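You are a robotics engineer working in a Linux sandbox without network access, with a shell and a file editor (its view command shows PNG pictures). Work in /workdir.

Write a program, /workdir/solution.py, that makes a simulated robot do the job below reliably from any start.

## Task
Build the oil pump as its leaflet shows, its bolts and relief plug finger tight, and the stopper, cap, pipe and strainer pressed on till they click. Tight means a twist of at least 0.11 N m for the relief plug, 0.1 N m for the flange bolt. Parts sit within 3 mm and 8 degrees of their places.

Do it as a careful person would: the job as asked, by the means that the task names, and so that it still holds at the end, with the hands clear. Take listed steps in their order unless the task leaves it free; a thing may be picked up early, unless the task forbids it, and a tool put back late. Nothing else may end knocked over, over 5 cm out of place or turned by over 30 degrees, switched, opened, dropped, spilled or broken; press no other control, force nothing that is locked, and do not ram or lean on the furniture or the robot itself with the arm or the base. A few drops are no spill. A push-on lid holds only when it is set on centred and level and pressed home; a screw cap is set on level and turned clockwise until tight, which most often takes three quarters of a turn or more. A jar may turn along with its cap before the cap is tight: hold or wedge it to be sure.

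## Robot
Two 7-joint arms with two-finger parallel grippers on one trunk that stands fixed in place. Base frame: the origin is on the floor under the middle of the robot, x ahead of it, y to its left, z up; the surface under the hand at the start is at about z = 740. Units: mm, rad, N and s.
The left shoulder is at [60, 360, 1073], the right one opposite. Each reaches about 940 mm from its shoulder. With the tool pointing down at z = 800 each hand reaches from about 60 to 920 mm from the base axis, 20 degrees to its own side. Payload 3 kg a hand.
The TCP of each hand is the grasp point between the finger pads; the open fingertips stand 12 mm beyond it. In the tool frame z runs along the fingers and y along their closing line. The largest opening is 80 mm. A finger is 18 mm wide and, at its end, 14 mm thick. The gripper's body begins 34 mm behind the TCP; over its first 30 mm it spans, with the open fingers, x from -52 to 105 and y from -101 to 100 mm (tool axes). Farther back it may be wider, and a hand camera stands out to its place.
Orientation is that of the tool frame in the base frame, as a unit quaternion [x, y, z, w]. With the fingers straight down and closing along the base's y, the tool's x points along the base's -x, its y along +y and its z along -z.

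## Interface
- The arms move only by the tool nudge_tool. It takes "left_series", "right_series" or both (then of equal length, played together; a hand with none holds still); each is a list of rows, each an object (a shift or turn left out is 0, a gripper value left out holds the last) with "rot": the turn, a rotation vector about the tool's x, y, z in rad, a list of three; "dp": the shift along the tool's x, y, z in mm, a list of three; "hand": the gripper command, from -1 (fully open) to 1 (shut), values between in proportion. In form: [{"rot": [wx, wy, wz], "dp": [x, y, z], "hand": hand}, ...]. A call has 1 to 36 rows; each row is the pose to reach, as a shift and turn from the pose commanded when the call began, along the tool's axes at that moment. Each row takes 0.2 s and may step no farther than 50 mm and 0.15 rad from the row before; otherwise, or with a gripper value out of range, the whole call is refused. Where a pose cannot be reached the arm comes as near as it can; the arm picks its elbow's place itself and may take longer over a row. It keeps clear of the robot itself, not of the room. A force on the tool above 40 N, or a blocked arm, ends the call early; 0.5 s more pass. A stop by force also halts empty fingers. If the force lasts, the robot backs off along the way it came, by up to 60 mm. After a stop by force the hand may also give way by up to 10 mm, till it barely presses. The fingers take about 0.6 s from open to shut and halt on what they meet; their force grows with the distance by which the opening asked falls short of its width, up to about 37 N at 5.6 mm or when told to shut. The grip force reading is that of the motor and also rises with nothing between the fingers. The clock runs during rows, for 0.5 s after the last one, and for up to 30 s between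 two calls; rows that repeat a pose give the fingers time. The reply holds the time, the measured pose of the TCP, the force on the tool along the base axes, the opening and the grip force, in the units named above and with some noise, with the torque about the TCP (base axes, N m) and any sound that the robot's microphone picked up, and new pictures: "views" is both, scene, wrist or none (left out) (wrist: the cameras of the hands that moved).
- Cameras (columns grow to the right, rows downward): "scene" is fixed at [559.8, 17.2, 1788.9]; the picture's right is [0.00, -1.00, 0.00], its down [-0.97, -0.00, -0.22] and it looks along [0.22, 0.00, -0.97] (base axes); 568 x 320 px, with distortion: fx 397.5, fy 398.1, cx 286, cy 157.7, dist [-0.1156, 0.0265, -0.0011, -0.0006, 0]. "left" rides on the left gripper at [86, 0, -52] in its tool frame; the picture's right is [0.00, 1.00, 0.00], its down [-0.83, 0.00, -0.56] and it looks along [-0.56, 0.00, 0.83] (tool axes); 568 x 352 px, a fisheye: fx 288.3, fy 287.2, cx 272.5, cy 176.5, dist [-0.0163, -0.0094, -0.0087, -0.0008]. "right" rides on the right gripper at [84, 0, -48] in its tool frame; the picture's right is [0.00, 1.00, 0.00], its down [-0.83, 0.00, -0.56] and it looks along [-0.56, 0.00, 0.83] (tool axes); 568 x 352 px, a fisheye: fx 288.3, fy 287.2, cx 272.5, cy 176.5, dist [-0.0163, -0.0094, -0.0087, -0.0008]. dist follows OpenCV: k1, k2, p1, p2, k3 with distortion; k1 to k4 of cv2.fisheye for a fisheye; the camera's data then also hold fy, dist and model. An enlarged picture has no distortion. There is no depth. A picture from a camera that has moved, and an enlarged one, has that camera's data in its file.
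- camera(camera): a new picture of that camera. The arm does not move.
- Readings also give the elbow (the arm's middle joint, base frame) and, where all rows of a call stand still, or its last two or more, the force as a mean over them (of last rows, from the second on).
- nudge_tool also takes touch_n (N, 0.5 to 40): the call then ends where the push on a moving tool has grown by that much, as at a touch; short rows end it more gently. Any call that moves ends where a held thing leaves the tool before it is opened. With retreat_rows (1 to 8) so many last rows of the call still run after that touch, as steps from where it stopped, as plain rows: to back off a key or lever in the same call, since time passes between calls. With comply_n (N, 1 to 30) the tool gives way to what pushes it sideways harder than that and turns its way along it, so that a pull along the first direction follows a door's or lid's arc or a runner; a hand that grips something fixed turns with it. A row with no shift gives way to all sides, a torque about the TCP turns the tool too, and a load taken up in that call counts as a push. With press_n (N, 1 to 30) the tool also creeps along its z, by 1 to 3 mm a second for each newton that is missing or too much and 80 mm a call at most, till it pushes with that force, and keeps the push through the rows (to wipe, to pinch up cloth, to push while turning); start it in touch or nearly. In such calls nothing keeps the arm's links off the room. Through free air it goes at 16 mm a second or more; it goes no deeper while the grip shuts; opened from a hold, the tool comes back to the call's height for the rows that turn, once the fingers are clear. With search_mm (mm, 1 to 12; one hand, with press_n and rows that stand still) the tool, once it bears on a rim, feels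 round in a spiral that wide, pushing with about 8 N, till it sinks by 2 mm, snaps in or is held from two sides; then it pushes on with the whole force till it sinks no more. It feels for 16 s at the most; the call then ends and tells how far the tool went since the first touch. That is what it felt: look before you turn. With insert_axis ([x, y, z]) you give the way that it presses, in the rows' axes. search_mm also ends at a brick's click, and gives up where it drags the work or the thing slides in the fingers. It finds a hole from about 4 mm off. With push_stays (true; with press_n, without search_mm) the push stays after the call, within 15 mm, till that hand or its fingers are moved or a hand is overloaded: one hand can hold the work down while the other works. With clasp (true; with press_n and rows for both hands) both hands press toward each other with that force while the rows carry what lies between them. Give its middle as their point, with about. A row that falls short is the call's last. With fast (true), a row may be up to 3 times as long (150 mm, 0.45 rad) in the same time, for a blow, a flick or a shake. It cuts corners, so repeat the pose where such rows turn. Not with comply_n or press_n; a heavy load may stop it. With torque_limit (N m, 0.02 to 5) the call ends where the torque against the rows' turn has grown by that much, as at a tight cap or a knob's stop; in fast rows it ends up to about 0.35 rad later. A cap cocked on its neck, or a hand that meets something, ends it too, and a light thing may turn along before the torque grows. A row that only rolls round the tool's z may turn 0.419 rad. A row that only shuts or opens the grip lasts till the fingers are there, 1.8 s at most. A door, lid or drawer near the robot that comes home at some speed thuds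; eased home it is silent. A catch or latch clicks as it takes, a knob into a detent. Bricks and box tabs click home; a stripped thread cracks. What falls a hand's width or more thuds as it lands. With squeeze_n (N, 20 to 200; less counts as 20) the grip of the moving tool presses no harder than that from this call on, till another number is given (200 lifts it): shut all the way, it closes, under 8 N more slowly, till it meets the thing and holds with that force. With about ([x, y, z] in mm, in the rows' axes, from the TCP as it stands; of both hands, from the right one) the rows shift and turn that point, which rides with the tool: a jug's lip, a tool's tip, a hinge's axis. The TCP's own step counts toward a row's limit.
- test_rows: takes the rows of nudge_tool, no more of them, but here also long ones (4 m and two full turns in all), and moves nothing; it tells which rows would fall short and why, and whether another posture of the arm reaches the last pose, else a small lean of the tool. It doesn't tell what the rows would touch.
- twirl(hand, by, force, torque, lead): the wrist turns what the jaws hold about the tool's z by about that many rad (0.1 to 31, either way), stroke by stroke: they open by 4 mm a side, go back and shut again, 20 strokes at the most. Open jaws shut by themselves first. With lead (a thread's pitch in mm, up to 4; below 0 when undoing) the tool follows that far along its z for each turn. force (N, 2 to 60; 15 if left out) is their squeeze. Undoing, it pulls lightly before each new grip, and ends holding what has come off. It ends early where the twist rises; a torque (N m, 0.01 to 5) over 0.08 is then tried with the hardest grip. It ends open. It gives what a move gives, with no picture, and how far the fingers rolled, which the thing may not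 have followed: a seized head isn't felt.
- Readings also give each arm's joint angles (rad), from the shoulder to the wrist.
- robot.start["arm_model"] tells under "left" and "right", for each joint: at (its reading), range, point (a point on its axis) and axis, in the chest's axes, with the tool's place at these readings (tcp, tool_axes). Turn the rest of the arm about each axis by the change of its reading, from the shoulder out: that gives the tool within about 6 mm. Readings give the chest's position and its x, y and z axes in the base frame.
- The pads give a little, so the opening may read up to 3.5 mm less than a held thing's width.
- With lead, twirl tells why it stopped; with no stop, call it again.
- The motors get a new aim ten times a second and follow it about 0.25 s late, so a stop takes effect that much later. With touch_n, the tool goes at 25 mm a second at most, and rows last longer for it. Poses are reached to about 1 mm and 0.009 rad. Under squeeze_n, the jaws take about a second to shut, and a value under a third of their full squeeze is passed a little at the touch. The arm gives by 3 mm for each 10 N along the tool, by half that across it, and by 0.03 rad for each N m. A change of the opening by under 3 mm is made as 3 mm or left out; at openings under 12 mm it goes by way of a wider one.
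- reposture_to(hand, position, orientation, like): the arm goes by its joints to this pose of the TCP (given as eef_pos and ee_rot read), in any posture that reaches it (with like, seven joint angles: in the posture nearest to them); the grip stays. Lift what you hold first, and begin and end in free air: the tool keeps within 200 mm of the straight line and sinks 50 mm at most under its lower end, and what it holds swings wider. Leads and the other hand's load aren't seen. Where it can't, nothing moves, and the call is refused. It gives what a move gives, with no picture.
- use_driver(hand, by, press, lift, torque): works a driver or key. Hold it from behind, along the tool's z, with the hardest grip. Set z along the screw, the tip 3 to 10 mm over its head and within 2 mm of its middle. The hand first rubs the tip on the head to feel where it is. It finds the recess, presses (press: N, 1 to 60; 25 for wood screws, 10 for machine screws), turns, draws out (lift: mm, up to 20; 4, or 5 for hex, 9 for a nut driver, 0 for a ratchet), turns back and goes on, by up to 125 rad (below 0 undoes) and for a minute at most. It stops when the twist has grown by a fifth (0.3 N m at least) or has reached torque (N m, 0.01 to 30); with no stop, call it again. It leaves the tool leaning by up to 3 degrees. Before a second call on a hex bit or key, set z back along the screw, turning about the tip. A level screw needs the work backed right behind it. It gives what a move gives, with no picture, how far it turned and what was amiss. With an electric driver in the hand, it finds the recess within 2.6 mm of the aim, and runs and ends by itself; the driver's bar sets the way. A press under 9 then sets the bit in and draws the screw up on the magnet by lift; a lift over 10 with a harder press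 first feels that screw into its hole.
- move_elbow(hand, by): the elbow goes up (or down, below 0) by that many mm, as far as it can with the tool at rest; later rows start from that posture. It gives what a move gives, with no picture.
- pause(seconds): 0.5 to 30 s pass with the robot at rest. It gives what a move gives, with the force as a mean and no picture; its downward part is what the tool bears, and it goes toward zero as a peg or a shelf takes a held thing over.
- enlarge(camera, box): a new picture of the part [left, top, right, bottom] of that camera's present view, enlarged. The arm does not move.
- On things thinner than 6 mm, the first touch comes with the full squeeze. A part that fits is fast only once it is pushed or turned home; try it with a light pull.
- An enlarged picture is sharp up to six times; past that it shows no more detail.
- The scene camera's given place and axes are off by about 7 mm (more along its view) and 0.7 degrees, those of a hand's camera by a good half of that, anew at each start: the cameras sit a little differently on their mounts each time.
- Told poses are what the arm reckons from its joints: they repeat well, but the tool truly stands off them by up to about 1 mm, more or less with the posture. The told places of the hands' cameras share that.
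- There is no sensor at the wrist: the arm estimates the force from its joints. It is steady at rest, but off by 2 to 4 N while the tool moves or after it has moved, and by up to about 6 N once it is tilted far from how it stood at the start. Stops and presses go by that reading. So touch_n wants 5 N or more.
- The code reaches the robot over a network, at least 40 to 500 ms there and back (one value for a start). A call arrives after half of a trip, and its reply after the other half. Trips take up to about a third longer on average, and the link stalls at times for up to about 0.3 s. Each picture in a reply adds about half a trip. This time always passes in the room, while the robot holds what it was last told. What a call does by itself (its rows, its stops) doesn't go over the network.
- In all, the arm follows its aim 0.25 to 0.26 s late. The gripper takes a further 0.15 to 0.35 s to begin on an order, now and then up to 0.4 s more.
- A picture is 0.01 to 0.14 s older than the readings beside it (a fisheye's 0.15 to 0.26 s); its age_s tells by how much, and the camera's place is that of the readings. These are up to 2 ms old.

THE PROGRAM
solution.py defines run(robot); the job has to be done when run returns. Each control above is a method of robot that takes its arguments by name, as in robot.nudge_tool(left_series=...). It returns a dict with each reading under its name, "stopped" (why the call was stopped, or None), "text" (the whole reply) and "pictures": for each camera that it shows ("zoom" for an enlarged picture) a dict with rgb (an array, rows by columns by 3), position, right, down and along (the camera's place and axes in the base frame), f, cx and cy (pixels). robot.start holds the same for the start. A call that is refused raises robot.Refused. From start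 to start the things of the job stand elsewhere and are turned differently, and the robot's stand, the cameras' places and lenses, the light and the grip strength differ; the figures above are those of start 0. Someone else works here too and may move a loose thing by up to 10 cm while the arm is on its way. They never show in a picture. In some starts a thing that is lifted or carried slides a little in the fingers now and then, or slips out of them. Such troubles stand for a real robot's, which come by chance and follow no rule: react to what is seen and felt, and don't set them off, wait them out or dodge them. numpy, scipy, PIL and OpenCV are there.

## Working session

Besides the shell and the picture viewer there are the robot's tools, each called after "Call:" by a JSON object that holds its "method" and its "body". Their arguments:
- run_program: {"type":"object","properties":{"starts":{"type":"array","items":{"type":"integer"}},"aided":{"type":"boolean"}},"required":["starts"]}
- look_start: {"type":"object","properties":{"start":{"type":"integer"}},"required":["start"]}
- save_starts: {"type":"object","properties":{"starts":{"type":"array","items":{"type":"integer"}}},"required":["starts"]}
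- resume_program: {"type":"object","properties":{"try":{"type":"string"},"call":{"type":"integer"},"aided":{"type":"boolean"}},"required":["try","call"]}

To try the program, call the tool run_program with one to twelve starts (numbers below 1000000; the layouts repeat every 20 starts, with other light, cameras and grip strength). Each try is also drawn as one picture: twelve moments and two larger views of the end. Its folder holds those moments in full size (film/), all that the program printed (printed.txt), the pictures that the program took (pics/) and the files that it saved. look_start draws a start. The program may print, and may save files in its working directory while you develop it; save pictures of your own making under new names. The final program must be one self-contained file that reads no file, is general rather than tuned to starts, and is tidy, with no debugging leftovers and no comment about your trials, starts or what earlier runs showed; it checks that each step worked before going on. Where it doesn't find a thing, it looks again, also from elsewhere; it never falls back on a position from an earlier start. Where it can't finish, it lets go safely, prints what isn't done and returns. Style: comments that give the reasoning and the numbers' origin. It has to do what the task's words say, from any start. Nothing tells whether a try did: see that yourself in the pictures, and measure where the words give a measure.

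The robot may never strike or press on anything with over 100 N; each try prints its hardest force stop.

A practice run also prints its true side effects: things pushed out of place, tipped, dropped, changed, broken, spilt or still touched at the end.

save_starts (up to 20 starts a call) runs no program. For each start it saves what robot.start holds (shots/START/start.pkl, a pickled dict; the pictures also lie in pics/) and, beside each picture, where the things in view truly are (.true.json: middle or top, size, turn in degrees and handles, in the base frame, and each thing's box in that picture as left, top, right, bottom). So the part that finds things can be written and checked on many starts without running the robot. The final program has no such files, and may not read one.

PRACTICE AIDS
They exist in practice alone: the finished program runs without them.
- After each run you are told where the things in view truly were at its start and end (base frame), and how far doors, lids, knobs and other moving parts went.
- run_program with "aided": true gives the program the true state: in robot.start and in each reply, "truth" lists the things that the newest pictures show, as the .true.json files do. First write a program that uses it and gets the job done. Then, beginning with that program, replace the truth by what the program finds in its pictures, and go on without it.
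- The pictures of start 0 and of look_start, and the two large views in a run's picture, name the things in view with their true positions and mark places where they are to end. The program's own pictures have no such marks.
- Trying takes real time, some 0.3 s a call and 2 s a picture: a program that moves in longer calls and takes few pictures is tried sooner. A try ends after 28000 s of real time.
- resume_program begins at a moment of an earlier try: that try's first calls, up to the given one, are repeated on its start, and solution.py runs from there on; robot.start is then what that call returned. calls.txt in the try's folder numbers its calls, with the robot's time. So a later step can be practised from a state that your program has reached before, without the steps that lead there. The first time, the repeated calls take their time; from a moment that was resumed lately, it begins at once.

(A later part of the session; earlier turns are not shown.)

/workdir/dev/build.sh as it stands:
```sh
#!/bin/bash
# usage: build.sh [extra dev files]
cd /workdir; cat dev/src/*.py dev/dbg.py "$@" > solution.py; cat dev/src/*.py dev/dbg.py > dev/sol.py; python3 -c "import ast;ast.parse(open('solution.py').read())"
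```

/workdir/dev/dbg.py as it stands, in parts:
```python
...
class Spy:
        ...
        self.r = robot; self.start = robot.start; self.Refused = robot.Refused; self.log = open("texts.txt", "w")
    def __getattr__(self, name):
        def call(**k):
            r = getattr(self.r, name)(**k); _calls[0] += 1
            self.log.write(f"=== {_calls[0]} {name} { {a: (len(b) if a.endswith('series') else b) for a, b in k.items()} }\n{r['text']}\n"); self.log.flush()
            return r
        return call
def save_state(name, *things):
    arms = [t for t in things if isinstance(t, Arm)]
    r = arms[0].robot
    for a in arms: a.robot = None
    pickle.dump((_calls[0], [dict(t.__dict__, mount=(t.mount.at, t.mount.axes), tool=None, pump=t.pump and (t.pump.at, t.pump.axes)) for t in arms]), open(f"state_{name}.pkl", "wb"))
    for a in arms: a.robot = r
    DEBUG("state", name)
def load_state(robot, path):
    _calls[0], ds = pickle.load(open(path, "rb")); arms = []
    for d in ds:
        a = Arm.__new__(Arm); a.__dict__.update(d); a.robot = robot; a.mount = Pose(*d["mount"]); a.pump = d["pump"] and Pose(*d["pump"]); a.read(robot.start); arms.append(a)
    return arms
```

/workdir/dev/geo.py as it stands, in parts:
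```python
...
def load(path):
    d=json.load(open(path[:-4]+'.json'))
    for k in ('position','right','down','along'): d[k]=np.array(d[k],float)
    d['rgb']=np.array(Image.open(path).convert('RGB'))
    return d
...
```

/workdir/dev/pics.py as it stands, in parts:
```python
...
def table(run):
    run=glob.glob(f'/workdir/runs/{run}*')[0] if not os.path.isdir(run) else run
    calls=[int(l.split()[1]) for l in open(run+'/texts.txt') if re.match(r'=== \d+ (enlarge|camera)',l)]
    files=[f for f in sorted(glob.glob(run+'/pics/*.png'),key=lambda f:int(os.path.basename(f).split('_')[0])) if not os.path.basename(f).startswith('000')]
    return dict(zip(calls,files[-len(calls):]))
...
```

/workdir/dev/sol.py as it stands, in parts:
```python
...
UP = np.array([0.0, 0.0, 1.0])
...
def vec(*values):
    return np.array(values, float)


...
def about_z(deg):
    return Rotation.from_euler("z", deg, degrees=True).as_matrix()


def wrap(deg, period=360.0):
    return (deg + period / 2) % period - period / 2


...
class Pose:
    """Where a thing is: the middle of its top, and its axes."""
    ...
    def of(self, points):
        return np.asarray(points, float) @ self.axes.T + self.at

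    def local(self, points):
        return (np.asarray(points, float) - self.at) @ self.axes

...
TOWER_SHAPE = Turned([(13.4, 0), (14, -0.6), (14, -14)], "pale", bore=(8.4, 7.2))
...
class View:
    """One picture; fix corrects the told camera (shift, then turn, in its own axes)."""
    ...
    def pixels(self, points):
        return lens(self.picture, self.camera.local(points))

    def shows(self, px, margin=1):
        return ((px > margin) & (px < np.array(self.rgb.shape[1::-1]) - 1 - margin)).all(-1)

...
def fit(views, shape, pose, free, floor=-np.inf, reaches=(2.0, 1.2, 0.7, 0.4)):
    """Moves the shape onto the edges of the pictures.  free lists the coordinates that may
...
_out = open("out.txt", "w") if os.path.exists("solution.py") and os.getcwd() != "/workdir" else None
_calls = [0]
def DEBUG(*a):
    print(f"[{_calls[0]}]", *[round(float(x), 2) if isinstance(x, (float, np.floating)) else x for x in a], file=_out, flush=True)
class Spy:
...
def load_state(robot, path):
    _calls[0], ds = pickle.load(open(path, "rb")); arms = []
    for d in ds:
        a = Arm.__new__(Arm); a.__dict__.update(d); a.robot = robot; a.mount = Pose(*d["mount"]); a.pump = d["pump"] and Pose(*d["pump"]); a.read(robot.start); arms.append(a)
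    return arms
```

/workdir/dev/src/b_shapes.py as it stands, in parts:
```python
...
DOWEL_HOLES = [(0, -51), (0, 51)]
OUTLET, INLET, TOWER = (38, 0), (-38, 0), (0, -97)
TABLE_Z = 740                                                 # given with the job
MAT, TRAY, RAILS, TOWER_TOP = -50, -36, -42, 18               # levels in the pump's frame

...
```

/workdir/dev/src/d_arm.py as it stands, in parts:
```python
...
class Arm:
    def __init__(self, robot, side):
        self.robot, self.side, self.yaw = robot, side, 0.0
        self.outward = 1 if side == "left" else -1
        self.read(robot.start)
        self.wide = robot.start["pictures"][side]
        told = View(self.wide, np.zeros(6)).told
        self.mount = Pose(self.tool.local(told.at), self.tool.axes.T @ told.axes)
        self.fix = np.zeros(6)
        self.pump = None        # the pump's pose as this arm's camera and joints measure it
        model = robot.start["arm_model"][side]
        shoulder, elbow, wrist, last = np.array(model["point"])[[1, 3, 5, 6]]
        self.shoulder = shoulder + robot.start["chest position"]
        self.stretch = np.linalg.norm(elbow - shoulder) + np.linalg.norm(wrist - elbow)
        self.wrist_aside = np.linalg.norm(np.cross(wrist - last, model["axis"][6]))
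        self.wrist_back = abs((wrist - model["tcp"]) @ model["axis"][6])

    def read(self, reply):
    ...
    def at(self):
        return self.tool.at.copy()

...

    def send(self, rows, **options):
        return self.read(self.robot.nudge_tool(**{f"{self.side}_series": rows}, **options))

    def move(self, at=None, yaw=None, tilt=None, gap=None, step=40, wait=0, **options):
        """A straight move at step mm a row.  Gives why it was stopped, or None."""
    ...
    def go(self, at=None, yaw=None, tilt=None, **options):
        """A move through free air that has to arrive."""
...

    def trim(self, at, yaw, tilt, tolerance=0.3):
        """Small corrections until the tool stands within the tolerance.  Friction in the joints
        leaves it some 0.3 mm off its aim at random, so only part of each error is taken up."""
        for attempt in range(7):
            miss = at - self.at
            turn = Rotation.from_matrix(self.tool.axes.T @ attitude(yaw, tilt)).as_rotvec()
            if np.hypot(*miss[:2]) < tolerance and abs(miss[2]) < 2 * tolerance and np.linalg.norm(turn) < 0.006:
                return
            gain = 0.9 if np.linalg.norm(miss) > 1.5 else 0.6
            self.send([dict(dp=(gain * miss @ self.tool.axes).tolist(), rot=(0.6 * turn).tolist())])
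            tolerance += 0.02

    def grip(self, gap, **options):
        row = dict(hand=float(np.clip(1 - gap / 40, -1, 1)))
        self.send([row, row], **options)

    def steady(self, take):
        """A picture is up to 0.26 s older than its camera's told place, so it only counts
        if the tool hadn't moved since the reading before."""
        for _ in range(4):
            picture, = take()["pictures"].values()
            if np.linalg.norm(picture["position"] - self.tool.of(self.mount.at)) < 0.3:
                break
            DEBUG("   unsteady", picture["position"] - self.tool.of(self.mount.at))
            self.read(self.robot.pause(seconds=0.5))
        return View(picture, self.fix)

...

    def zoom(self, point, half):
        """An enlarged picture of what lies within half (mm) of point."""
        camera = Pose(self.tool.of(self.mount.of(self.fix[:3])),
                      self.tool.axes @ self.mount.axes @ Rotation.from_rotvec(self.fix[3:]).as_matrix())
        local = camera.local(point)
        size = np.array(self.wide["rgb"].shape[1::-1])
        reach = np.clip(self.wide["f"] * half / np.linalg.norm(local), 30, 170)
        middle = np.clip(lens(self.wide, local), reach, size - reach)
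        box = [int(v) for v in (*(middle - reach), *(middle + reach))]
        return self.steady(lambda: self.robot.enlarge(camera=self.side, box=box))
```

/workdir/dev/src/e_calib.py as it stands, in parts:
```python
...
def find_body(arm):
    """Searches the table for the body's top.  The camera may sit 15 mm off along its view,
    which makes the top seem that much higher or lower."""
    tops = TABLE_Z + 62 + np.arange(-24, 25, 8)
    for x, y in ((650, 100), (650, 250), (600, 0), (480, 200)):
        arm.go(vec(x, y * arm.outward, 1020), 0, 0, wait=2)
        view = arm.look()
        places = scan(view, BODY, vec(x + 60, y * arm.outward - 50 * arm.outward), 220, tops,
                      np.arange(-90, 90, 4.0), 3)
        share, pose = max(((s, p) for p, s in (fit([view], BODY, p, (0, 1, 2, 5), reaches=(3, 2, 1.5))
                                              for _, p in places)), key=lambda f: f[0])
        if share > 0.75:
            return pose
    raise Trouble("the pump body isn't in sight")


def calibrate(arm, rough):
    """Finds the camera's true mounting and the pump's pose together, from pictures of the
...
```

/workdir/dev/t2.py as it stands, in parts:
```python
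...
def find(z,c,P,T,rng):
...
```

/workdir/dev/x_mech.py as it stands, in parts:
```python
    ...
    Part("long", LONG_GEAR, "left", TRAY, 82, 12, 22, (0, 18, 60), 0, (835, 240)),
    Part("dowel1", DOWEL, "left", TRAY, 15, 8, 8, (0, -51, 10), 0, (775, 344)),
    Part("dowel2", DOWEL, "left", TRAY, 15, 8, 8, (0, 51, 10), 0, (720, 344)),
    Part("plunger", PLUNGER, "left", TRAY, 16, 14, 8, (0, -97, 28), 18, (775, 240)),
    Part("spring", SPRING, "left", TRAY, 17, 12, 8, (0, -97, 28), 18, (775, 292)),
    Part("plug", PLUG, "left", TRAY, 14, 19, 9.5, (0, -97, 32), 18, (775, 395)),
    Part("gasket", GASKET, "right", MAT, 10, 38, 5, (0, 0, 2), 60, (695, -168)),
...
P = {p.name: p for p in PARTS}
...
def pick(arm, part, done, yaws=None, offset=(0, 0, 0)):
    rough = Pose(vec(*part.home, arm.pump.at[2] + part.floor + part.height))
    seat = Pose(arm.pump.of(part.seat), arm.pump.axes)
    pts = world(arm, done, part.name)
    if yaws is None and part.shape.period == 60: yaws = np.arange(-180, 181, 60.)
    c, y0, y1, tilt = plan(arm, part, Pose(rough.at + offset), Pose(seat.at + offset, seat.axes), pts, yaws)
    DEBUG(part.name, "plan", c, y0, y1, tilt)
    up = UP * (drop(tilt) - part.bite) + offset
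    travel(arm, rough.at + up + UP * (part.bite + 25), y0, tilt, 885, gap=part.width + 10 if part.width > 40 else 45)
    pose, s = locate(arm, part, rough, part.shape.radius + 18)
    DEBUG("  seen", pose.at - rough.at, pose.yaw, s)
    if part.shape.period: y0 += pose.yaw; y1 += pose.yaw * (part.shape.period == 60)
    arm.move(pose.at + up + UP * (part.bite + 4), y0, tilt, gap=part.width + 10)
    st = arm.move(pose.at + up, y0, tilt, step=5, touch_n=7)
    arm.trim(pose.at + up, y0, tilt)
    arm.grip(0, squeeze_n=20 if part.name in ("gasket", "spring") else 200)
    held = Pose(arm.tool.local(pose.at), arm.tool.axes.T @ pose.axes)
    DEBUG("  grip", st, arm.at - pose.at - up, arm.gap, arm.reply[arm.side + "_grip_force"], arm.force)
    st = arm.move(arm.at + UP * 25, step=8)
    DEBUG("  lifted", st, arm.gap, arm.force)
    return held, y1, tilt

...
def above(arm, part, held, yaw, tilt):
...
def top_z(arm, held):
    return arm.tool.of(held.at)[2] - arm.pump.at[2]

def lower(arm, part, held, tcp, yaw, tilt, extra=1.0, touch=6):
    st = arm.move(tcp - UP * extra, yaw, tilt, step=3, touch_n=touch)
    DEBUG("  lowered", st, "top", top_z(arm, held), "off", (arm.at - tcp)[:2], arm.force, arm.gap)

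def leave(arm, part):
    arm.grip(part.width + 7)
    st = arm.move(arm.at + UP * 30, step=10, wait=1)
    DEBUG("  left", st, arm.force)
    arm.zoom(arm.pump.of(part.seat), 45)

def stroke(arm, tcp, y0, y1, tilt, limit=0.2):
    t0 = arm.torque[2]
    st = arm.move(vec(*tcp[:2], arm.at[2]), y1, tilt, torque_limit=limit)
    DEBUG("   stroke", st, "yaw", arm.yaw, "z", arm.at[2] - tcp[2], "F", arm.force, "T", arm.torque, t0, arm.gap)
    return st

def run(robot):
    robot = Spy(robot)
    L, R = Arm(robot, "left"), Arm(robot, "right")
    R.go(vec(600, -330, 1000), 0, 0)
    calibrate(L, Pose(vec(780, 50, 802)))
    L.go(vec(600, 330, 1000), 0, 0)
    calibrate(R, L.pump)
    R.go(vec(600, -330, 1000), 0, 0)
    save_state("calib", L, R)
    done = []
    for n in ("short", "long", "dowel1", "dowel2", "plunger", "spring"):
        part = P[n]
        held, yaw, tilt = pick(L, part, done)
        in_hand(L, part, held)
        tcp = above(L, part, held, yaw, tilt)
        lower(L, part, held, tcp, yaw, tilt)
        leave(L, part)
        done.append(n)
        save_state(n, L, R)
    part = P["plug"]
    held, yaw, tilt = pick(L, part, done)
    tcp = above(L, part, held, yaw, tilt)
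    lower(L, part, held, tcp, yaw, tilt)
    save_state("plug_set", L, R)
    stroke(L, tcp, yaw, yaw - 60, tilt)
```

View /workdir/m0.png

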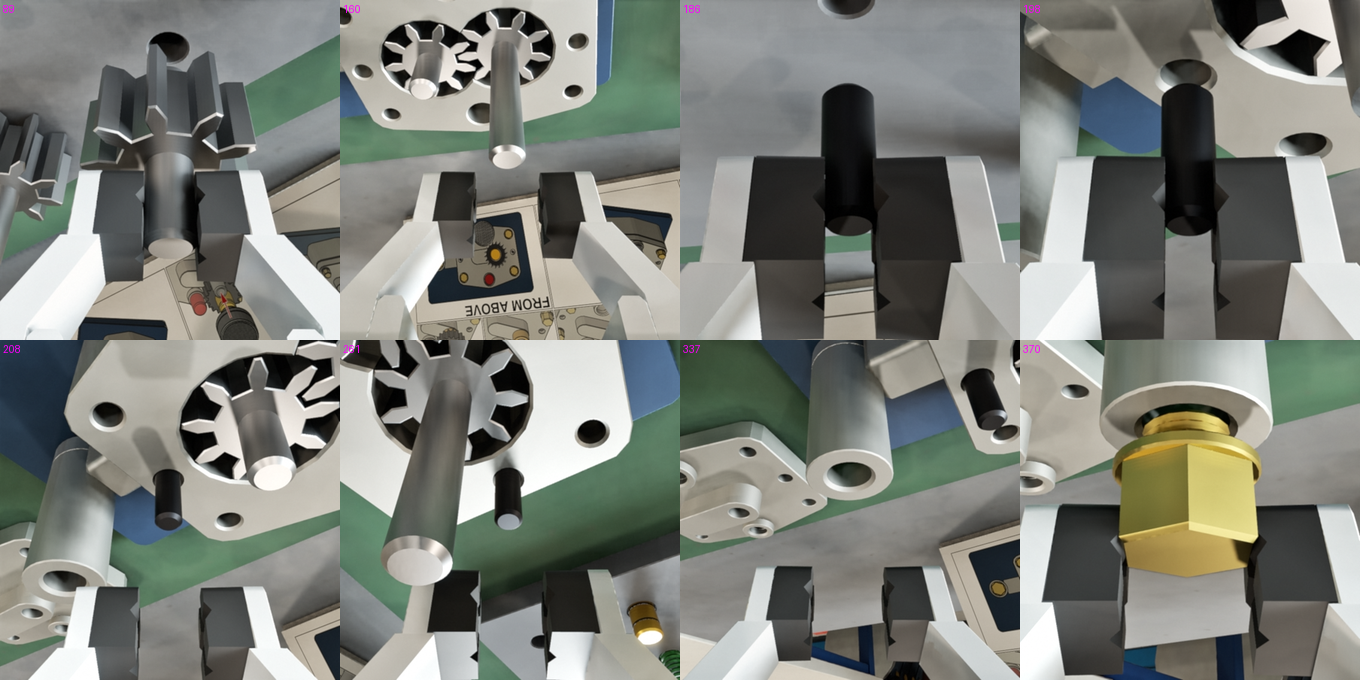

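```bash
cd /workdir; cat > dev/t7.py <<'E'
import sys; sys.path.insert(0,'/workdir/dev')
from sol import *
from geo import load
from pics import table
T=table('012'); _,ds=pickle.load(open('runs/012_start2/state_calib.pkl','rb'))
for d,calls in zip(ds,([c for c in T if c<37]+[208,297,337],[c for c in T if 37<c<77])):
    V=[View(load(T[c]),d['fix']) for c in calls]; pump=Pose(*d['pump'])
    for z in (18,20,22,24):
        p=Pose(pump.of((0,-97,z))); W=[v for v in V if v.shows(v.pixels(p.at),30)]
        p,s=fit(W,TOWER_SHAPE,p,(0,1,2),floor=pump.at[2]+15); print(len(W),z,pump.local(p.at),s)
E
python3 dev/t7.py
python3 - <<'E'
import re
p='/workdir/dev/src/d_arm.py'; s=open(p).read()
s=s.replace("self.tool.of(self.mount.at)) < 0.3:","self.tool.of(self.mount.at)) < 0.9:")
open(p,'w').write(s)
p='/workdir/dev/dbg.py'; s=open(p).read()
s=s.replace('''print(f"[{_calls[0]}]",''','''print(f"[{_calls[0]} {time.time()-_t0:.0f}s]",''').replace("_calls = [0]","_calls = [0]; _t0 = time.time()")
s=s.replace('''if isinstance(x, (float, np.floating)) else x for x in a]''','''if isinstance(x, (float, np.floating)) else x[:18] + "~" + x[x.find(":") + 1:][:28] if isinstance(x, str) and x.startswith("stopped") else x for x in a]''')
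open(p,'w').write(s)
s=open('/workdir/dev/x_mech.py').read()
i=s.index('def run(robot)')
open('/workdir/dev/x_lib.py','w').write(s[:i]+'''
def tail(arm):
    return arm.reply["text"].split("chest axes")[1].split("\\n", 1)[1].strip()[:400]

def press(arm, force, rows=8, **k):
    arm.send([{}] * rows, press_n=force, insert_axis=(-arm.tool.axes[2]).tolist(), **k)
''')
open('/workdir/dev/x_run.py','w').write('''
def run(robot):
    robot = Spy(robot)
    L, R = load_state(robot, "/workdir/runs/012_start2/state_long.pkl"); _calls[0] = 199
    z0 = L.at[2] - 17.9
    for f in (5, 10, 15, 22, 30):
        press(L, f); DEBUG(f, L.at - UP * z0, L.force, tail(L))
        if L.at[2] - z0 < 9.5: break
    L.grip(15); L.move(L.at + UP * 25, step=10, wait=1); L.zoom(L.pump.of((0, -51, 5)), 30)
''')
E
dev/build.sh dev/x_lib.py dev/x_run.py
```

```text
17 18 [  0.03 -95.96  20.57] 0.6375184638109306
17 20 [  0.03 -95.96  20.57] 0.6366322008862629
17 22 [  0.03 -95.96  20.57] 0.6366322008862629
17 24 [ -0.05 -95.89  24.59] 0.13355970571590267Traceback (most recent call last):
  File "/workdir/dev/t7.py", line 10, in <module>
    p,s=fit(W,TOWER_SHAPE,p,(0,1,2),floor=pump.at[2]+15); print(len(W),z,pump.local(p.at),s)
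        ~~~^^^^^^^^^^^^^^^^^^^^^^^^^^^^^^^^^^^^^^^^^^^^^
  File "/workdir/dev/sol.py", line 355, in fit
    seen, across, found = view.seek_edges(e, max(1.5, reach * view.per_mm(pose.at)))
                          ~~~~~~~~~~~~~~~^^^^^^^^^^^^^^^^^^^^^^^^^^^^^^^^^^^^^^^^^^^
  File "/workdir/dev/sol.py", line 280, in seek_edges
    strips = [self.sample(track + k * along[:, None]) for k in (-1, 0, 1)]
              ~~~~~~~~~~~^^^^^^^^^^^^^^^^^^^^^^^^^^^^
  File "/workdir/dev/sol.py", line 259, in sample
    return cv2.remap(self.soft if image is None else image, px[..., 0], px[..., 1],
           ~~~~~~~~~^^^^^^^^^^^^^^^^^^^^^^^^^^^^^^^^^^^^^^^^^^^^^^^^^^^^^^^^^^^^^^^
                     cv2.INTER_LINEAR, borderMode=cv2.BORDER_REPLICATE)
                     ^^^^^^^^^^^^^^^^^^^^^^^^^^^^^^^^^^^^^^^^^^^^^^^^^^
cv2.error: OpenCV(4.12.0) /io/opencv/modules/imgproc/src/imgwarp.cpp:1703: error: (-215:Assertion failed) !_map1.empty() in function 'remap'
```

Call:
{"method": "resume_program", "body": {"try": "012_start2", "call": 199}}

```text
start 2: the program crashed; ended at 209 s after 1 calls; force stops 0; side effects: oilpump dowel0 is still touched; picture: runs/013_start2/film.png
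truly, at the start (base frame, mm): long shafted gear middle [835.0, 239.0, 802.0], turned -90.0 degrees; short shafted gear middle [835.0, 317.0, 782.0], turned -90.0 degrees; dowel pin middle [775.0, 344.0, 770.0], turned -90.0 degrees; dowel pin middle [720.0, 344.0, 770.0], turned -90.0 degrees; relief plunger middle [775.0, 240.0, 771.0], turned -90.0 degrees; relief spring middle [775.0, 292.0, 771.0], turned -90.0 degrees; pump gasket middle [695.0, -168.0, 761.0], turned -90.0 degrees; pump cover middle [835.0, -168.0, 765.0], turned -90.0 degrees; shaft collar middle [850.0, -272.0, 757.0], turned -90.0 degrees; drive sprocket middle [780.0, -295.0, 757.0], turned -90.0 degrees; relief plug middle [775.0, 395.0, 770.0], turned -90.0 degrees; flange bolt middle [720.0, 240.0, 773.0], turned -90.0 degrees; flange bolt middle [720.0, 292.0, 773.0], turned -90.0 degrees; flange bolt middle [668.0, 240.0, 773.0], turned -90.0 degrees; flange bolt middle [668.0, 292.0, 773.0], turned -90.0 degrees; outlet stopper middle [720.0, 395.0, 768.0], turned -90.0 degrees
truly, at the end (base frame, mm): long shafted gear middle [780.0, 67.0, 816.0], turned -90.0 degrees; short shafted gear middle [780.0, 31.0, 796.0], turned -90.0 degrees; dowel pin middle [720.0, 344.0, 770.0], turned -90.0 degrees; relief plunger middle [775.0, 240.0, 771.0], turned -90.0 degrees; relief spring middle [775.0, 292.0, 771.0], turned -90.0 degrees; pump gasket middle [695.0, -168.0, 761.0], turned -90.0 degrees; pump cover middle [835.0, -168.0, 765.0], turned -90.0 degrees; shaft collar middle [850.0, -272.0, 757.0], turned -90.0 degrees; drive sprocket middle [780.0, -295.0, 757.0], turned -90.0 degrees; relief plug middle [775.0, 395.0, 770.0], turned -90.0 degrees; flange bolt middle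 [720.0, 240.0, 773.0], turned -90.0 degrees; flange bolt middle [720.0, 292.0, 773.0], turned -90.0 degrees; flange bolt middle [668.0, 240.0, 773.0], turned -90.0 degrees; flange bolt middle [668.0, 292.0, 773.0], turned -90.0 degrees; outlet stopper middle [720.0, 395.0, 768.0], turned -90.0 degrees; retaining cap middle [850.0, -326.0, 759.0], turned -90.0 degrees
Traceback (most recent call last):
  File "solution.py", line 776, in run
    press(L, f); DEBUG(f, L.at - UP * z0, L.force, tail(L))
                                                   ~~~~^^^
  File "solution.py", line 766, in tail
    return arm.reply["text"].split("chest axes")[1].split("\n", 1)[1].strip()[:400]
           ~~~~~~~~~~~~~~~~~~~~~~~~~~~~~~~~~~~~~~~~~~~~~~~~~~~~~~~^^^
IndexError: list index out of range
```

```bash
cd /workdir; cat runs/013*/out.txt
```

```text
(no output)
```

```bash
cd /workdir; python3 - <<'E'
p='/workdir/dev/src/b_shapes.py'; s=open(p).read()
s=s.replace("(0, -97)","(0, -96)").replace("-50, -36, -42, 18 ","-50, -36, -42, 20.5 ")
open(p,'w').write(s)
p='/workdir/dev/x_lib.py'; s=open(p).read()
s=s.replace('''.split("\\n", 1)[1].strip()[:400]''','''.partition("\\n")[2].strip()[:400]''')
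s=s.replace("(0, -97, 28), 18","(0, -96, 30), 20.5").replace("(0, -97, 32), 18","(0, -96, 34.5), 20.5")
open(p,'w').write(s)
E
dev/build.sh dev/x_lib.py dev/x_run.py
```

```text
(no output)
```

Call:
{"method": "resume_program", "body": {"try": "012_start2", "call": 199}}

```text
start 2: the program ran to its end; ended at 219 s after 7 calls; force stops 0; side effects: none; picture: runs/014_start2/film.png
truly, at the start (base frame, mm): long shafted gear middle [835.0, 239.0, 802.0], turned -90.0 degrees; short shafted gear middle [835.0, 317.0, 782.0], turned -90.0 degrees; dowel pin middle [775.0, 344.0, 770.0], turned -90.0 degrees; dowel pin middle [720.0, 344.0, 770.0], turned -90.0 degrees; relief plunger middle [775.0, 240.0, 771.0], turned -90.0 degrees; relief spring middle [775.0, 292.0, 771.0], turned -90.0 degrees; pump gasket middle [695.0, -168.0, 761.0], turned -90.0 degrees; pump cover middle [835.0, -168.0, 765.0], turned -90.0 degrees; shaft collar middle [850.0, -272.0, 757.0], turned -90.0 degrees; drive sprocket middle [780.0, -295.0, 757.0], turned -90.0 degrees; relief plug middle [775.0, 395.0, 770.0], turned -90.0 degrees; flange bolt middle [720.0, 240.0, 773.0], turned -90.0 degrees; flange bolt middle [720.0, 292.0, 773.0], turned -90.0 degrees; flange bolt middle [668.0, 240.0, 773.0], turned -90.0 degrees; flange bolt middle [668.0, 292.0, 773.0], turned -90.0 degrees; outlet stopper middle [720.0, 395.0, 768.0], turned -90.0 degrees
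truly, at the end (base frame, mm): long shafted gear middle [780.0, 67.0, 816.0], turned -90.0 degrees; short shafted gear middle [780.0, 31.0, 796.0], turned -90.0 degrees; dowel pin middle [780.0, -2.0, 803.0], turned -127.0 degrees; dowel pin middle [720.0, 344.0, 770.0], turned -90.0 degrees; relief plunger middle [775.0, 240.0, 771.0], turned -90.0 degrees; relief spring middle [775.0, 292.0, 771.0], turned -90.0 degrees; pump gasket middle [695.0, -168.0, 761.0], turned -90.0 degrees; pump cover middle [835.0, -168.0, 765.0], turned -90.0 degrees; shaft collar middle [850.0, -272.0, 757.0], turned -90.0 degrees; drive sprocket middle [780.0, -295.0, 757.0], turned -90.0 degrees; relief plug middle [775.0, 395.0, 770.0], turned -90.0 degrees; flange bolt middle [720.0, 240.0, 773.0], turned -90.0 degrees; flange bolt middle [720.0, 292.0, 773.0], turned -90.0 degrees; flange bolt middle [668.0, 240.0, 773.0], turned -90.0 degrees; flange bolt middle [668.0, 292.0, 773.0], turned -90.0 degrees; outlet stopper middle [720.0, 395.0, 768.0], turned -90.0 degrees
```

```bash
cd /workdir; cat runs/014*/out.txt
```

```text
[200 13s] 5 [780.   -1.4  17.4] [1.4 1.7 4.9] 
[201 22s] 10 [780.   -1.6  15.5] [-1.1  2.8  9.2] 
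[202 32s] 15 [780.6  -1.9  12.4] [-0.9  2.9 14.1] 
[203 42s] 22 [781.   -2.1   9.3] [-4.8  3.  21.9] 
```

```bash
cd /workdir; python3 - <<'E'
p='/workdir/dev/src/d_arm.py'; s=open(p).read()
s=s.replace('''def trim(self, at, yaw, tilt, tolerance=0.3):''','''def trim(self, at, yaw, tilt, tolerance=0.45):''').replace("for attempt in range(7):","for attempt in range(4):").replace("abs(miss[2]) < 2 * tolerance and np.linalg.norm(turn) < 0.006","abs(miss[2]) < 1 and np.linalg.norm(turn) < 0.01").replace("tolerance += 0.02","tolerance += 0.08")
open(p,'w').write(s)
p='/workdir/dev/x_lib.py'; s=open(p).read()
s=s.replace('''    arm.trim(pose.at + up, y0, tilt)
''','''    arm.trim(pose.at + up, y0, tilt, 1.0)
''').replace("(0, -51, 10)","(0, -51, 11)").replace("(0, 51, 10)","(0, 51, 11)")
s=s.replace('''    arm.zoom(arm.pump.of(part.seat), 45)''','''    height(arm, part)''')
s+='''
def height(arm, part, half=30):
    pose = Pose(arm.pump.of(part.seat), arm.pump.axes)
    got = {}
    def take():
        got["r"] = r = Spy.__getattr__(arm.robot, "enlarge")
    v = arm.zoom(pose.at, max(half, part.shape.radius + 12))
    yaws = np.arange(0, part.shape.period, 10.) if part.shape.period == 60 else [0]
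    p, s = max((fit([v], part.shape, Pose(pose.at + UP * dz, about_z(y)), (2, 5) if part.shape.period else (2,), arm.pump.at[2] + min(part.mouth, part.seat[2] - 8)) for dz in (-2, 0, 2, 4, 6, 8) for y in yaws), key=lambda f: f[1])
    word = dict(dowel1="dowel", dowel2="dowel", bolt1="bolt", bolt2="bolt", bolt3="bolt", bolt4="bolt").get(part.name, part.name)
    t = [(t["centre"], t["foot_top_z"], t["tilt"], t["yaw"]) for t in arm.robot.truth() if word in t["name"] and np.hypot(*(t["centre"] - pose.at)[:2]) < 15]
    DEBUG("  height", part.name, arm.pump.local(p.at)[2], "yaw", wrap(p.yaw, 60), s, t)
    return p
'''
s=s.replace('''    got = {}
    def take():
        got["r"] = r = Spy.__getattr__(arm.robot, "enlarge")
''','')
open(p,'w').write(s)
p='/workdir/dev/dbg.py'; s=open(p).read()
s=s.replace('''    def __getattr__(self, name):''','''        self.last = None
    def truth(self):
        t = self.last
        return (t.get("things", []) if isinstance(t, dict) else t) or []
    def __getattr__(self, name):''').replace("_calls[0] += 1\n","_calls[0] += 1; self.last = r.get(\"truth\", self.last)\n")
open(p,'w').write(s)
open('/workdir/dev/x_run.py','w').write('''
def run(robot):
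    robot = Spy(robot)
    L, R = load_state(robot, "/workdir/runs/012_start2/state_long.pkl"); _calls[0] = 199
    z0 = L.at[2] - 17.9
    done = ["short", "long", "dowel1"]
    for f in (20, 20, 28):
        press(L, f, 4); DEBUG(f, L.at - UP * z0, L.force, tail(L))
    leave(L, P["dowel1"])
    part = P["dowel2"]
    held, yaw, tilt = pick(L, part, done)
    tcp = above(L, part, held, yaw, tilt)
    for z in (19, 17, 15, 13, 11, 9, 7):
        st = L.move(L.at + UP * (z - top_z(L, held)), step=3); DEBUG("   z", z, top_z(L, held), L.force, tail(L))
    leave(L, part); done.append("dowel2")
    for n in ("plunger", "spring"):
        part = P[n]
        held, yaw, tilt = pick(L, part, done)
        tcp = above(L, part, held, yaw, tilt)
        lower(L, part, held, tcp, yaw, tilt)
        leave(L, part)
        done.append(n)
    part = P["plug"]
    held, yaw, tilt = pick(L, part, done)
    tcp = above(L, part, held, yaw, tilt)
    lower(L, part, held, tcp, yaw, tilt)
    press(L, 8, 4); DEBUG(top_z(L, held), L.force, tail(L))
    save_state("plug_set", L, R)
    z = L.at[2]
    for k in range(8):
        st = stroke(L, tcp, yaw, yaw - 60, tilt, 0.4); DEBUG(tail(L))
        L.grip(27)
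        L.move(vec(*tcp[:2], z), yaw, tilt)
        p = height(L, part)
        if st: break
        z = tcp[2] + L.pump.local(p.at)[2] - part.seat[2]
        L.move(vec(*tcp[:2], z), yaw + wrap(p.yaw - yaw, 60), tilt)
        L.grip(0)
''')
E
dev/build.sh dev/x_lib.py dev/x_run.py
```

```text
(no output)
```

Call:
{"method": "resume_program", "body": {"try": "012_start2", "call": 199, "aided": true}}

```text
start 2: the program ran to its end; ended at 386 s after 128 calls; force stops 0; side effects: oilpump plug is still touched; picture: runs/015_start2/film.png
truly, at the start (base frame, mm): long shafted gear middle [835.0, 239.0, 802.0], turned -90.0 degrees; short shafted gear middle [835.0, 317.0, 782.0], turned -90.0 degrees; dowel pin middle [775.0, 344.0, 770.0], turned -90.0 degrees; dowel pin middle [720.0, 344.0, 770.0], turned -90.0 degrees; relief plunger middle [775.0, 240.0, 771.0], turned -90.0 degrees; relief spring middle [775.0, 292.0, 771.0], turned -90.0 degrees; pump gasket middle [695.0, -168.0, 761.0], turned -90.0 degrees; pump cover middle [835.0, -168.0, 765.0], turned -90.0 degrees; shaft collar middle [850.0, -272.0, 757.0], turned -90.0 degrees; drive sprocket middle [780.0, -295.0, 757.0], turned -90.0 degrees; relief plug middle [775.0, 395.0, 770.0], turned -90.0 degrees; flange bolt middle [720.0, 240.0, 773.0], turned -90.0 degrees; flange bolt middle [720.0, 292.0, 773.0], turned -90.0 degrees; flange bolt middle [668.0, 240.0, 773.0], turned -90.0 degrees; flange bolt middle [668.0, 292.0, 773.0], turned -90.0 degrees; outlet stopper middle [720.0, 395.0, 768.0], turned -90.0 degrees
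truly, at the end (base frame, mm): long shafted gear middle [780.0, 67.0, 816.0], turned -91.0 degrees; short shafted gear middle [780.0, 31.0, 796.0], turned -90.0 degrees; dowel pin middle [780.0, -1.0, 803.0], turned -128.0 degrees; dowel pin middle [782.0, 104.0, 808.0], turned -37.0 degrees; pump gasket middle [695.0, -168.0, 761.0], turned -90.0 degrees; pump cover middle [835.0, -168.0, 765.0], turned -90.0 degrees; shaft collar middle [850.0, -272.0, 757.0], turned -90.0 degrees; drive sprocket middle [780.0, -295.0, 757.0], turned -90.0 degrees; relief plug middle [780.0, -46.0, 830.0], turned 120.0 degrees; flange bolt middle [720.0, 240.0, 773.0], turned -90.0 degrees; flange bolt middle [720.0, 292.0, 773.0], turned -90.0 degrees; flange bolt middle [668.0, 240.0, 773.0], turned -90.0 degrees; flange bolt middle [668.0, 292.0, 773.0], turned -90.0 degrees; outlet stopper middle [720.0, 395.0, 768.0], turned -90.0 degrees; retaining cap middle [850.0, -326.0, 759.0], turned -90.0 degrees; pick-up pipe middle [835.0, 395.0, 791.0], turned -90.0 degrees
```

```bash
cd /workdir; cat runs/015*/out.txt
```

```text
[200 10s] 20 [780.9  -2.1  13.3] [-3.3  3.9 14.6] 
[201 16s] 20 [781.2  -1.9  12.5] [-2.6  3.8 18.3] 
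[202 22s] 28 [781.5  -2.3   9.3] [-7.8  4.  27.9] 
[204 32s]   left None [ 0.2  0.2 -0.7]
[205 33s]   height dowel1 12.87 yaw 0.0 0.76 [([780.0, -2.0, 803.0], [793.0, 814.0], 3, -128.0)]
[205 35s] dowel2 plan -61.95 0.0 60.0 0
[209 40s]   seen [ 3.55 -0.98  0.  ] 0.0 0.95
[212 45s]   grip None [-0.35 -0.22  0.57] 6.9 32.8 [1.  0.  1.5]
[213 48s]   lifted None 6.9 [ 1.4 -0.5  0.5]
[217 56s]   in hand [-2.4   0.27  0.  ] 0.64 6.9
[218 58s]    z 19 20.8 [ 0.8 -1.3  1.8] 
[219 62s]    z 17 20.8 [-2.6 -0.1  8.9] 
[220 65s]    z 15 20.3 [-2.6  2.5 16.9] 
[221 70s]    z 13 13.6 [ 0.   7.7 17.2] 
[222 73s]    z 11 11.8 [-1.1  9.2 19.3] 
[223 76s]    z 9 10.5 [ 0.5 10.6 21.6] 
[224 80s]    z 7 8.61 [-1.7 11.4 23.7] 
[226 89s]   left None [0.5 0.  0.5]
[227 90s]   height dowel2 20.88 yaw 0.0 0.41 [([782.0, 104.0, 809.0], [797.0, 820.0], 31, -34.0)]
[227 90s] plunger plan -42.14 20.0 -30.0 18
[231 95s]   seen [ 1.29 -0.03  0.  ] 0.0 0.98
[234 100s]   grip None [-0.19  0.23 -0.53] 12.6 33.1 [ 0.4 -0.3  1.5]
[235 103s]   lifted None 12.6 [0.7 0.  1.5]
[243 112s]   in hand [0.84 0.27 0.  ] 0.75 12.6
[244 117s]   lowered None top 30.0 off [ 0.17 -0.48] [ 2.5 -3.1  2.3] 12.6
[246 126s]   left None [-1.3  0.9  1.1]
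[247 127s]   height plunger 30.1 yaw 0.0 0.19 [([780.0, -46.0, 781.0], [770.0, 792.0], 0, -138.0)]
[247 127s] spring plan -43.94 -20.0 -30.0 18
[251 132s]   seen [ 0.64 -0.43  0.  ] 0.0 0.78
[254 137s]   grip None [ 0.36  0.03 -0.13] 11.1 18.7 [ 0.5 -0.4  0.5]
[255 141s]   lifted None 11.1 [0.7 0.1 0.6]
[260 148s]   in hand [-1.08  0.    0.  ] 0.31 11.1
[261 150s]   lowered None top 28.9 off [0.35 0.16] [-0.7 -1.7  0.7] 11.1
[263 157s]   left None [ 0.8 -0.8  1.1]
[264 158s]   height spring 31.72 yaw 0.0 0.2 [([780.0, -46.0, 803.0], [792.0, 815.0], 0, -99.0)]
[264 158s] plug plan -52.8 0.0 -30.0 14
[268 163s]   seen [ 3.3  -0.85  0.  ] -0.55 0.71
[271 168s]   grip None [-0.1   0.65  0.35] 18.3 33.0 [ 0.5 -1.1  0.8]
[272 171s]   lifted None 18.3 [ 0.8 -0.4 -0.9]
[277 181s]   in hand [-1.23  0.85  0.  ] 0.72 18.3
[278 186s]   lowered stopped in row 4 (~ the force on the tool chang top 40.0 off [ 0.84 -1.7 ] [ 3.3 -3.7 -2.2] 18.3
[279 191s] 39.9 [ 2.1 -2.4  8.1] 
[279 191s] state plug_set
[280 200s]    stroke None yaw -90.72 z 4.9 F [  4.6 -10.9   8.3] T [0.07 0.06 0.31] 0.15 18.3
[280 200s] 
[283 209s]   height plug 40.88 yaw -26.85 0.47 [([780.0, -46.0, 832.0], [821.0, 842.0], 0, -169.0)]
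[286 228s]    stroke None yaw -90.17 z 5.5 F [-2.4 -5.4  1.3] T [-0.03  0.12  0.27] 0.3 18.0
[286 228s] 
[289 239s]   height plug 40.31 yaw -16.78 0.78 [([780.0, -46.0, 831.0], [821.0, 842.0], 0, 132.0)]
[292 258s]    stroke None yaw -90.53 z 5.2 F [-4.5 -3.1  0.4] T [-0.14  0.12  0.28] 0.19 18.0
[292 258s] 
[295 271s]   height plug 39.1 yaw -25.97 0.69 [([780.0, -46.0, 831.0], [821.0, 841.0], 0, 62.0)]
[298 291s]    stroke None yaw -90.64 z 4.5 F [ 1.8 -8.3 -0.3] T [-0.02 -0.02  0.08] 0.07 18.0
[298 291s] 
[301 305s]   height plug 39.91 yaw 29.18 0.8 [([780.0, -46.0, 831.0], [821.0, 841.0], 0, 0.0)]
[304 322s]    stroke None yaw -90.83 z 5.7 F [ 0.1 -4.1 -0.7] T [-0.15 -0.07  0.15] 0.06 18.0
[304 322s] 
[307 327s]   height plug 39.4 yaw 20.8 0.3 [([780.0, -46.0, 831.0], [820.0, 841.0], 0, -59.0)]
[310 347s]    stroke None yaw -90.79 z 5.3 F [ 1.1 -4.6 -0.4] T [-0.1   0.02  0.21] 0.09 18.0
[310 347s] 
[313 354s]   height plug 39.95 yaw 26.82 0.59 [([780.0, -46.0, 830.0], [820.0, 841.0], 0, -121.0)]
[316 371s]    stroke None yaw -90.19 z 5.5 F [-6.  -4.1  1.6] T [-0.15 -0.04  0.24] 0.24 18.3
[316 371s] 
[319 382s]   height plug 39.2 yaw -28.53 0.78 [([780.0, -46.0, 830.0], [820.0, 840.0], 0, -178.0)]
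[322 399s]    stroke None yaw -90.64 z 4.1 F [ 0.6 -5.6  0.3] T [-0.06  0.02  0.28] 0.37 18.0
[322 399s] 
[325 410s]   height plug 38.86 yaw -29.51 0.77 [([780.0, -46.0, 830.0], [820.0, 840.0], 0, 120.0)]
```

```bash
cd /workdir; python3 - <<'E'
p='/workdir/dev/src/d_arm.py'; s=open(p).read()
a=s.index("    def steady(self, take):"); b=s.index("    def zoom(self")
s=s[:a]+'''    def settle(self):
        """The arm follows its aim 0.25 s late and a picture is up to 0.26 s older than its
        camera's told place, so the half second at the end of a move isn't enough."""
        if not self.settled:
            self.read(self.robot.pause(seconds=0.5))
        self.settled = True

    def look(self):
        self.settle()
        return View(self.robot.camera(camera=self.side)["pictures"][self.side], self.fix)

'''+s[b:]
s=s.replace('''        return self.steady(lambda: self.robot.enlarge(camera=self.side, box=box))''','''        return View(self.robot.enlarge(camera=self.side, box=box)["pictures"]["zoom"], self.fix)''')
s=s.replace('''        """An enlarged picture of what lies within half (mm) of point."""
''','''        """An enlarged picture of what lies within half (mm) of point."""
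        self.settle()
''')
s=s.replace('''    def send(self, rows, **options):
''','''    def send(self, rows, **options):
        self.settled = False
''')
s=s.replace("        self.fix = np.zeros(6)\n","        self.fix, self.settled = np.zeros(6), True\n")
open(p,'w').write(s)
p='/workdir/dev/src/e_calib.py'; s=open(p).read()
s=s.replace("wait=4)","wait=1)").replace(", wait=2)",")")
open(p,'w').write(s)
p='/workdir/dev/dbg.py'; s=open(p).read()
s=s.replace("a.__dict__.update(d);","a.__dict__.update(d); a.settled = False;")
open(p,'w').write(s)
open('/workdir/dev/x_run.py','w').write('''
def run(robot):
    robot = Spy(robot)
    DEBUG(time.ctime())
    L, R = Arm(robot, "left"), Arm(robot, "right")
    R.go(vec(600, -330, 1000), 0, 0)
    rough = find_body(L); DEBUG(rough.at, rough.yaw)
    calibrate(L, rough)
    L.go(vec(725, 315, 950), 0, 0); L.look()
    L.go(vec(600, 330, 1000), 0, 0)
    calibrate(R, L.pump)
    R.go(vec(715, -235, 965), 0, 0); R.look()
    save_state("calib", L, R)
    DEBUG(time.ctime(), R.reply["clock"])
''')
E
dev/build.sh dev/x_lib.py dev/x_run.py
```

```text
(no output)
```

Call:
{"method": "run_program", "body": {"starts": [21,35,47]}}

```text
start 21: the program ran to its end; ended at 85 s after 51 calls; force stops 0; side effects: none; picture: runs/016_start21/film.png
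truly, at the start (base frame, mm): long shafted gear middle [835.0, 239.0, 802.0], turned -90.0 degrees; short shafted gear middle [835.0, 317.0, 782.0], turned -90.0 degrees; dowel pin middle [775.0, 344.0, 770.0], turned -90.0 degrees; dowel pin middle [720.0, 344.0, 770.0], turned -90.0 degrees; relief plunger middle [775.0, 240.0, 771.0], turned -90.0 degrees; relief spring middle [775.0, 292.0, 771.0], turned -90.0 degrees; pump gasket middle [695.0, -168.0, 761.0], turned -90.0 degrees; pump cover middle [835.0, -168.0, 765.0], turned -90.0 degrees; shaft collar middle [850.0, -272.0, 757.0], turned -90.0 degrees; drive sprocket middle [780.0, -295.0, 757.0], turned -90.0 degrees; relief plug middle [775.0, 395.0, 770.0], turned -90.0 degrees; flange bolt middle [720.0, 240.0, 773.0], turned -90.0 degrees; flange bolt middle [720.0, 292.0, 773.0], turned -90.0 degrees; flange bolt middle [668.0, 240.0, 773.0], turned -90.0 degrees; flange bolt middle [668.0, 292.0, 773.0], turned -90.0 degrees; outlet stopper middle [720.0, 395.0, 768.0], turned -90.0 degrees
truly, at the end (base frame, mm): long shafted gear middle [835.0, 239.0, 802.0], turned -90.0 degrees; short shafted gear middle [835.0, 317.0, 782.0], turned -90.0 degrees; dowel pin middle [775.0, 344.0, 770.0], turned -90.0 degrees; dowel pin middle [720.0, 344.0, 770.0], turned -90.0 degrees; relief plunger middle [775.0, 240.0, 771.0], turned -90.0 degrees; relief spring middle [775.0, 292.0, 771.0], turned -90.0 degrees; pump gasket middle [695.0, -168.0, 761.0], turned -90.0 degrees; pump cover middle [835.0, -168.0, 765.0], turned -90.0 degrees; shaft collar middle [850.0, -272.0, 757.0], turned -90.0 degrees; drive sprocket middle [780.0, -295.0, 757.0], turned -90.0 degrees; relief plug middle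 [775.0, 395.0, 770.0], turned -90.0 degrees; flange bolt middle [720.0, 240.0, 773.0], turned -90.0 degrees; flange bolt middle [720.0, 292.0, 773.0], turned -90.0 degrees; flange bolt middle [668.0, 240.0, 773.0], turned -90.0 degrees; flange bolt middle [668.0, 292.0, 773.0], turned -90.0 degrees; outlet stopper middle [720.0, 395.0, 768.0], turned -90.0 degrees

start 35: the program ran to its end; ended at 117 s after 57 calls; force stops 0; side effects: none; picture: runs/016_start35/film.png
truly, at the start (base frame, mm): long shafted gear middle [835.0, 239.0, 802.0], turned -90.0 degrees; short shafted gear middle [835.0, 317.0, 782.0], turned -90.0 degrees; dowel pin middle [775.0, 344.0, 770.0], turned -90.0 degrees; dowel pin middle [720.0, 344.0, 770.0], turned -90.0 degrees; relief plunger middle [775.0, 240.0, 771.0], turned -90.0 degrees; relief spring middle [775.0, 292.0, 771.0], turned -90.0 degrees; pump gasket middle [695.0, -168.0, 761.0], turned -90.0 degrees; pump cover middle [835.0, -168.0, 765.0], turned -90.0 degrees; shaft collar middle [850.0, -272.0, 757.0], turned -90.0 degrees; drive sprocket middle [780.0, -295.0, 757.0], turned -90.0 degrees; relief plug middle [775.0, 395.0, 770.0], turned -90.0 degrees; flange bolt middle [720.0, 240.0, 773.0], turned -90.0 degrees; flange bolt middle [720.0, 292.0, 773.0], turned -90.0 degrees; flange bolt middle [668.0, 240.0, 773.0], turned -90.0 degrees; flange bolt middle [668.0, 292.0, 773.0], turned -90.0 degrees; outlet stopper middle [720.0, 395.0, 768.0], turned -90.0 degrees
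truly, at the end (base frame, mm): long shafted gear middle [835.0, 239.0, 802.0], turned -90.0 degrees; short shafted gear middle [835.0, 317.0, 782.0], turned -90.0 degrees; dowel pin middle [775.0, 344.0, 770.0], turned -90.0 degrees; dowel pin middle [720.0, 344.0, 770.0], turned -90.0 degrees; relief plunger middle [775.0, 240.0, 771.0], turned -90.0 degrees; relief spring middle [775.0, 292.0, 771.0], turned -90.0 degrees; pump gasket middle [695.0, -168.0, 761.0], turned -90.0 degrees; pump cover middle [835.0, -168.0, 765.0], turned -90.0 degrees; shaft collar middle [850.0, -272.0, 757.0], turned -90.0 degrees; drive sprocket middle [780.0, -295.0, 757.0], turned -90.0 degrees; relief plug middle [775.0, 395.0, 770.0], turned -90.0 degrees; flange bolt middle [720.0, 240.0, 773.0], turned -90.0 degrees; flange bolt middle [720.0, 292.0, 773.0], turned -90.0 degrees; flange bolt middle [668.0, 240.0, 773.0], turned -90.0 degrees; flange bolt middle [668.0, 292.0, 773.0], turned -90.0 degrees; outlet stopper middle [720.0, 395.0, 768.0], turned -90.0 degrees

start 47: the program ran to its end; ended at 102 s after 51 calls; force stops 0; side effects: none; picture: runs/016_start47/film.png
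truly, at the start (base frame, mm): long shafted gear middle [835.0, 239.0, 802.0], turned -90.0 degrees; short shafted gear middle [835.0, 317.0, 782.0], turned -90.0 degrees; dowel pin middle [775.0, 344.0, 770.0], turned -90.0 degrees; dowel pin middle [720.0, 344.0, 770.0], turned -90.0 degrees; relief plunger middle [775.0, 240.0, 771.0], turned -90.0 degrees; relief spring middle [775.0, 292.0, 771.0], turned -90.0 degrees; pump gasket middle [695.0, -168.0, 761.0], turned -90.0 degrees; pump cover middle [835.0, -168.0, 765.0], turned -90.0 degrees; shaft collar middle [850.0, -272.0, 757.0], turned -90.0 degrees; drive sprocket middle [780.0, -295.0, 757.0], turned -90.0 degrees; relief plug middle [775.0, 395.0, 770.0], turned -90.0 degrees; flange bolt middle [720.0, 240.0, 773.0], turned -90.0 degrees; flange bolt middle [720.0, 292.0, 773.0], turned -90.0 degrees; flange bolt middle [668.0, 240.0, 773.0], turned -90.0 degrees; flange bolt middle [668.0, 292.0, 773.0], turned -90.0 degrees; outlet stopper middle [720.0, 395.0, 768.0], turned -90.0 degrees
truly, at the end (base frame, mm): long shafted gear middle [835.0, 239.0, 802.0], turned -90.0 degrees; short shafted gear middle [835.0, 317.0, 782.0], turned -90.0 degrees; dowel pin middle [775.0, 344.0, 770.0], turned -90.0 degrees; dowel pin middle [720.0, 344.0, 770.0], turned -90.0 degrees; relief plunger middle [775.0, 240.0, 771.0], turned -90.0 degrees; relief spring middle [775.0, 292.0, 771.0], turned -90.0 degrees; pump gasket middle [695.0, -168.0, 761.0], turned -90.0 degrees; pump cover middle [835.0, -168.0, 765.0], turned -90.0 degrees; shaft collar middle [850.0, -272.0, 757.0], turned -90.0 degrees; drive sprocket middle [780.0, -295.0, 757.0], turned -90.0 degrees; relief plug middle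 [775.0, 395.0, 770.0], turned -90.0 degrees; flange bolt middle [720.0, 240.0, 773.0], turned -90.0 degrees; flange bolt middle [720.0, 292.0, 773.0], turned -90.0 degrees; flange bolt middle [668.0, 240.0, 773.0], turned -90.0 degrees; flange bolt middle [668.0, 292.0, 773.0], turned -90.0 degrees; outlet stopper middle [720.0, 395.0, 768.0], turned -90.0 degrees
```

```bash
cd /workdir; cat runs/01[678]*/out.txt
```

```text
[0 0s] Sun Jan  3 01:42:32 2027
[4 16s] [775.29  55.27 805.75] 0.61
[23 48s] calib left [-4.18  3.01  4.54] [ 0.28 -0.18  0.45] [780.11  49.39 802.02] 0.09 6 0.23
[47 82s] calib right [ 1.1   0.1  -5.42] [ 0.45  0.43 -0.06] [780.22  49.83 801.13] 0.05 6 0.23
[51 87s] state calib
[51 87s] Sun Jan  3 01:43:59 2027 85.0
[0 0s] Sun Jan  3 01:42:32 2027
[10 47s] [776.51  49.58 804.15] -0.21
[29 79s] calib left [-1.19  3.54 -0.69] [ 0.55  0.07 -0.19] [780.3  49.9 801.7] -0.02 6 0.33
[53 116s] calib right [-0.94  1.98 -6.32] [0.35 0.1  0.27] [780.3   50.17 802.6 ] 0.01 6 0.28
[57 121s] state calib
[57 121s] Sun Jan  3 01:44:33 2027 116.4
[0 0s] Sun Jan  3 01:42:32 2027
[4 16s] [781.75  50.65 792.75] 0.06
[23 53s] calib left [-1.21  3.16 -9.2 ] [ 0.02  0.01 -0.02] [780.12  49.76 801.99] 0.09 6 0.25
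[47 91s] calib right [ 0.79 -2.4   5.68] [ 0.11 -0.24 -0.09] [779.94  49.42 800.99] -0.11 6 0.21
[51 98s] state calib
[51 98s] Sun Jan  3 01:44:10 2027 100.8
```

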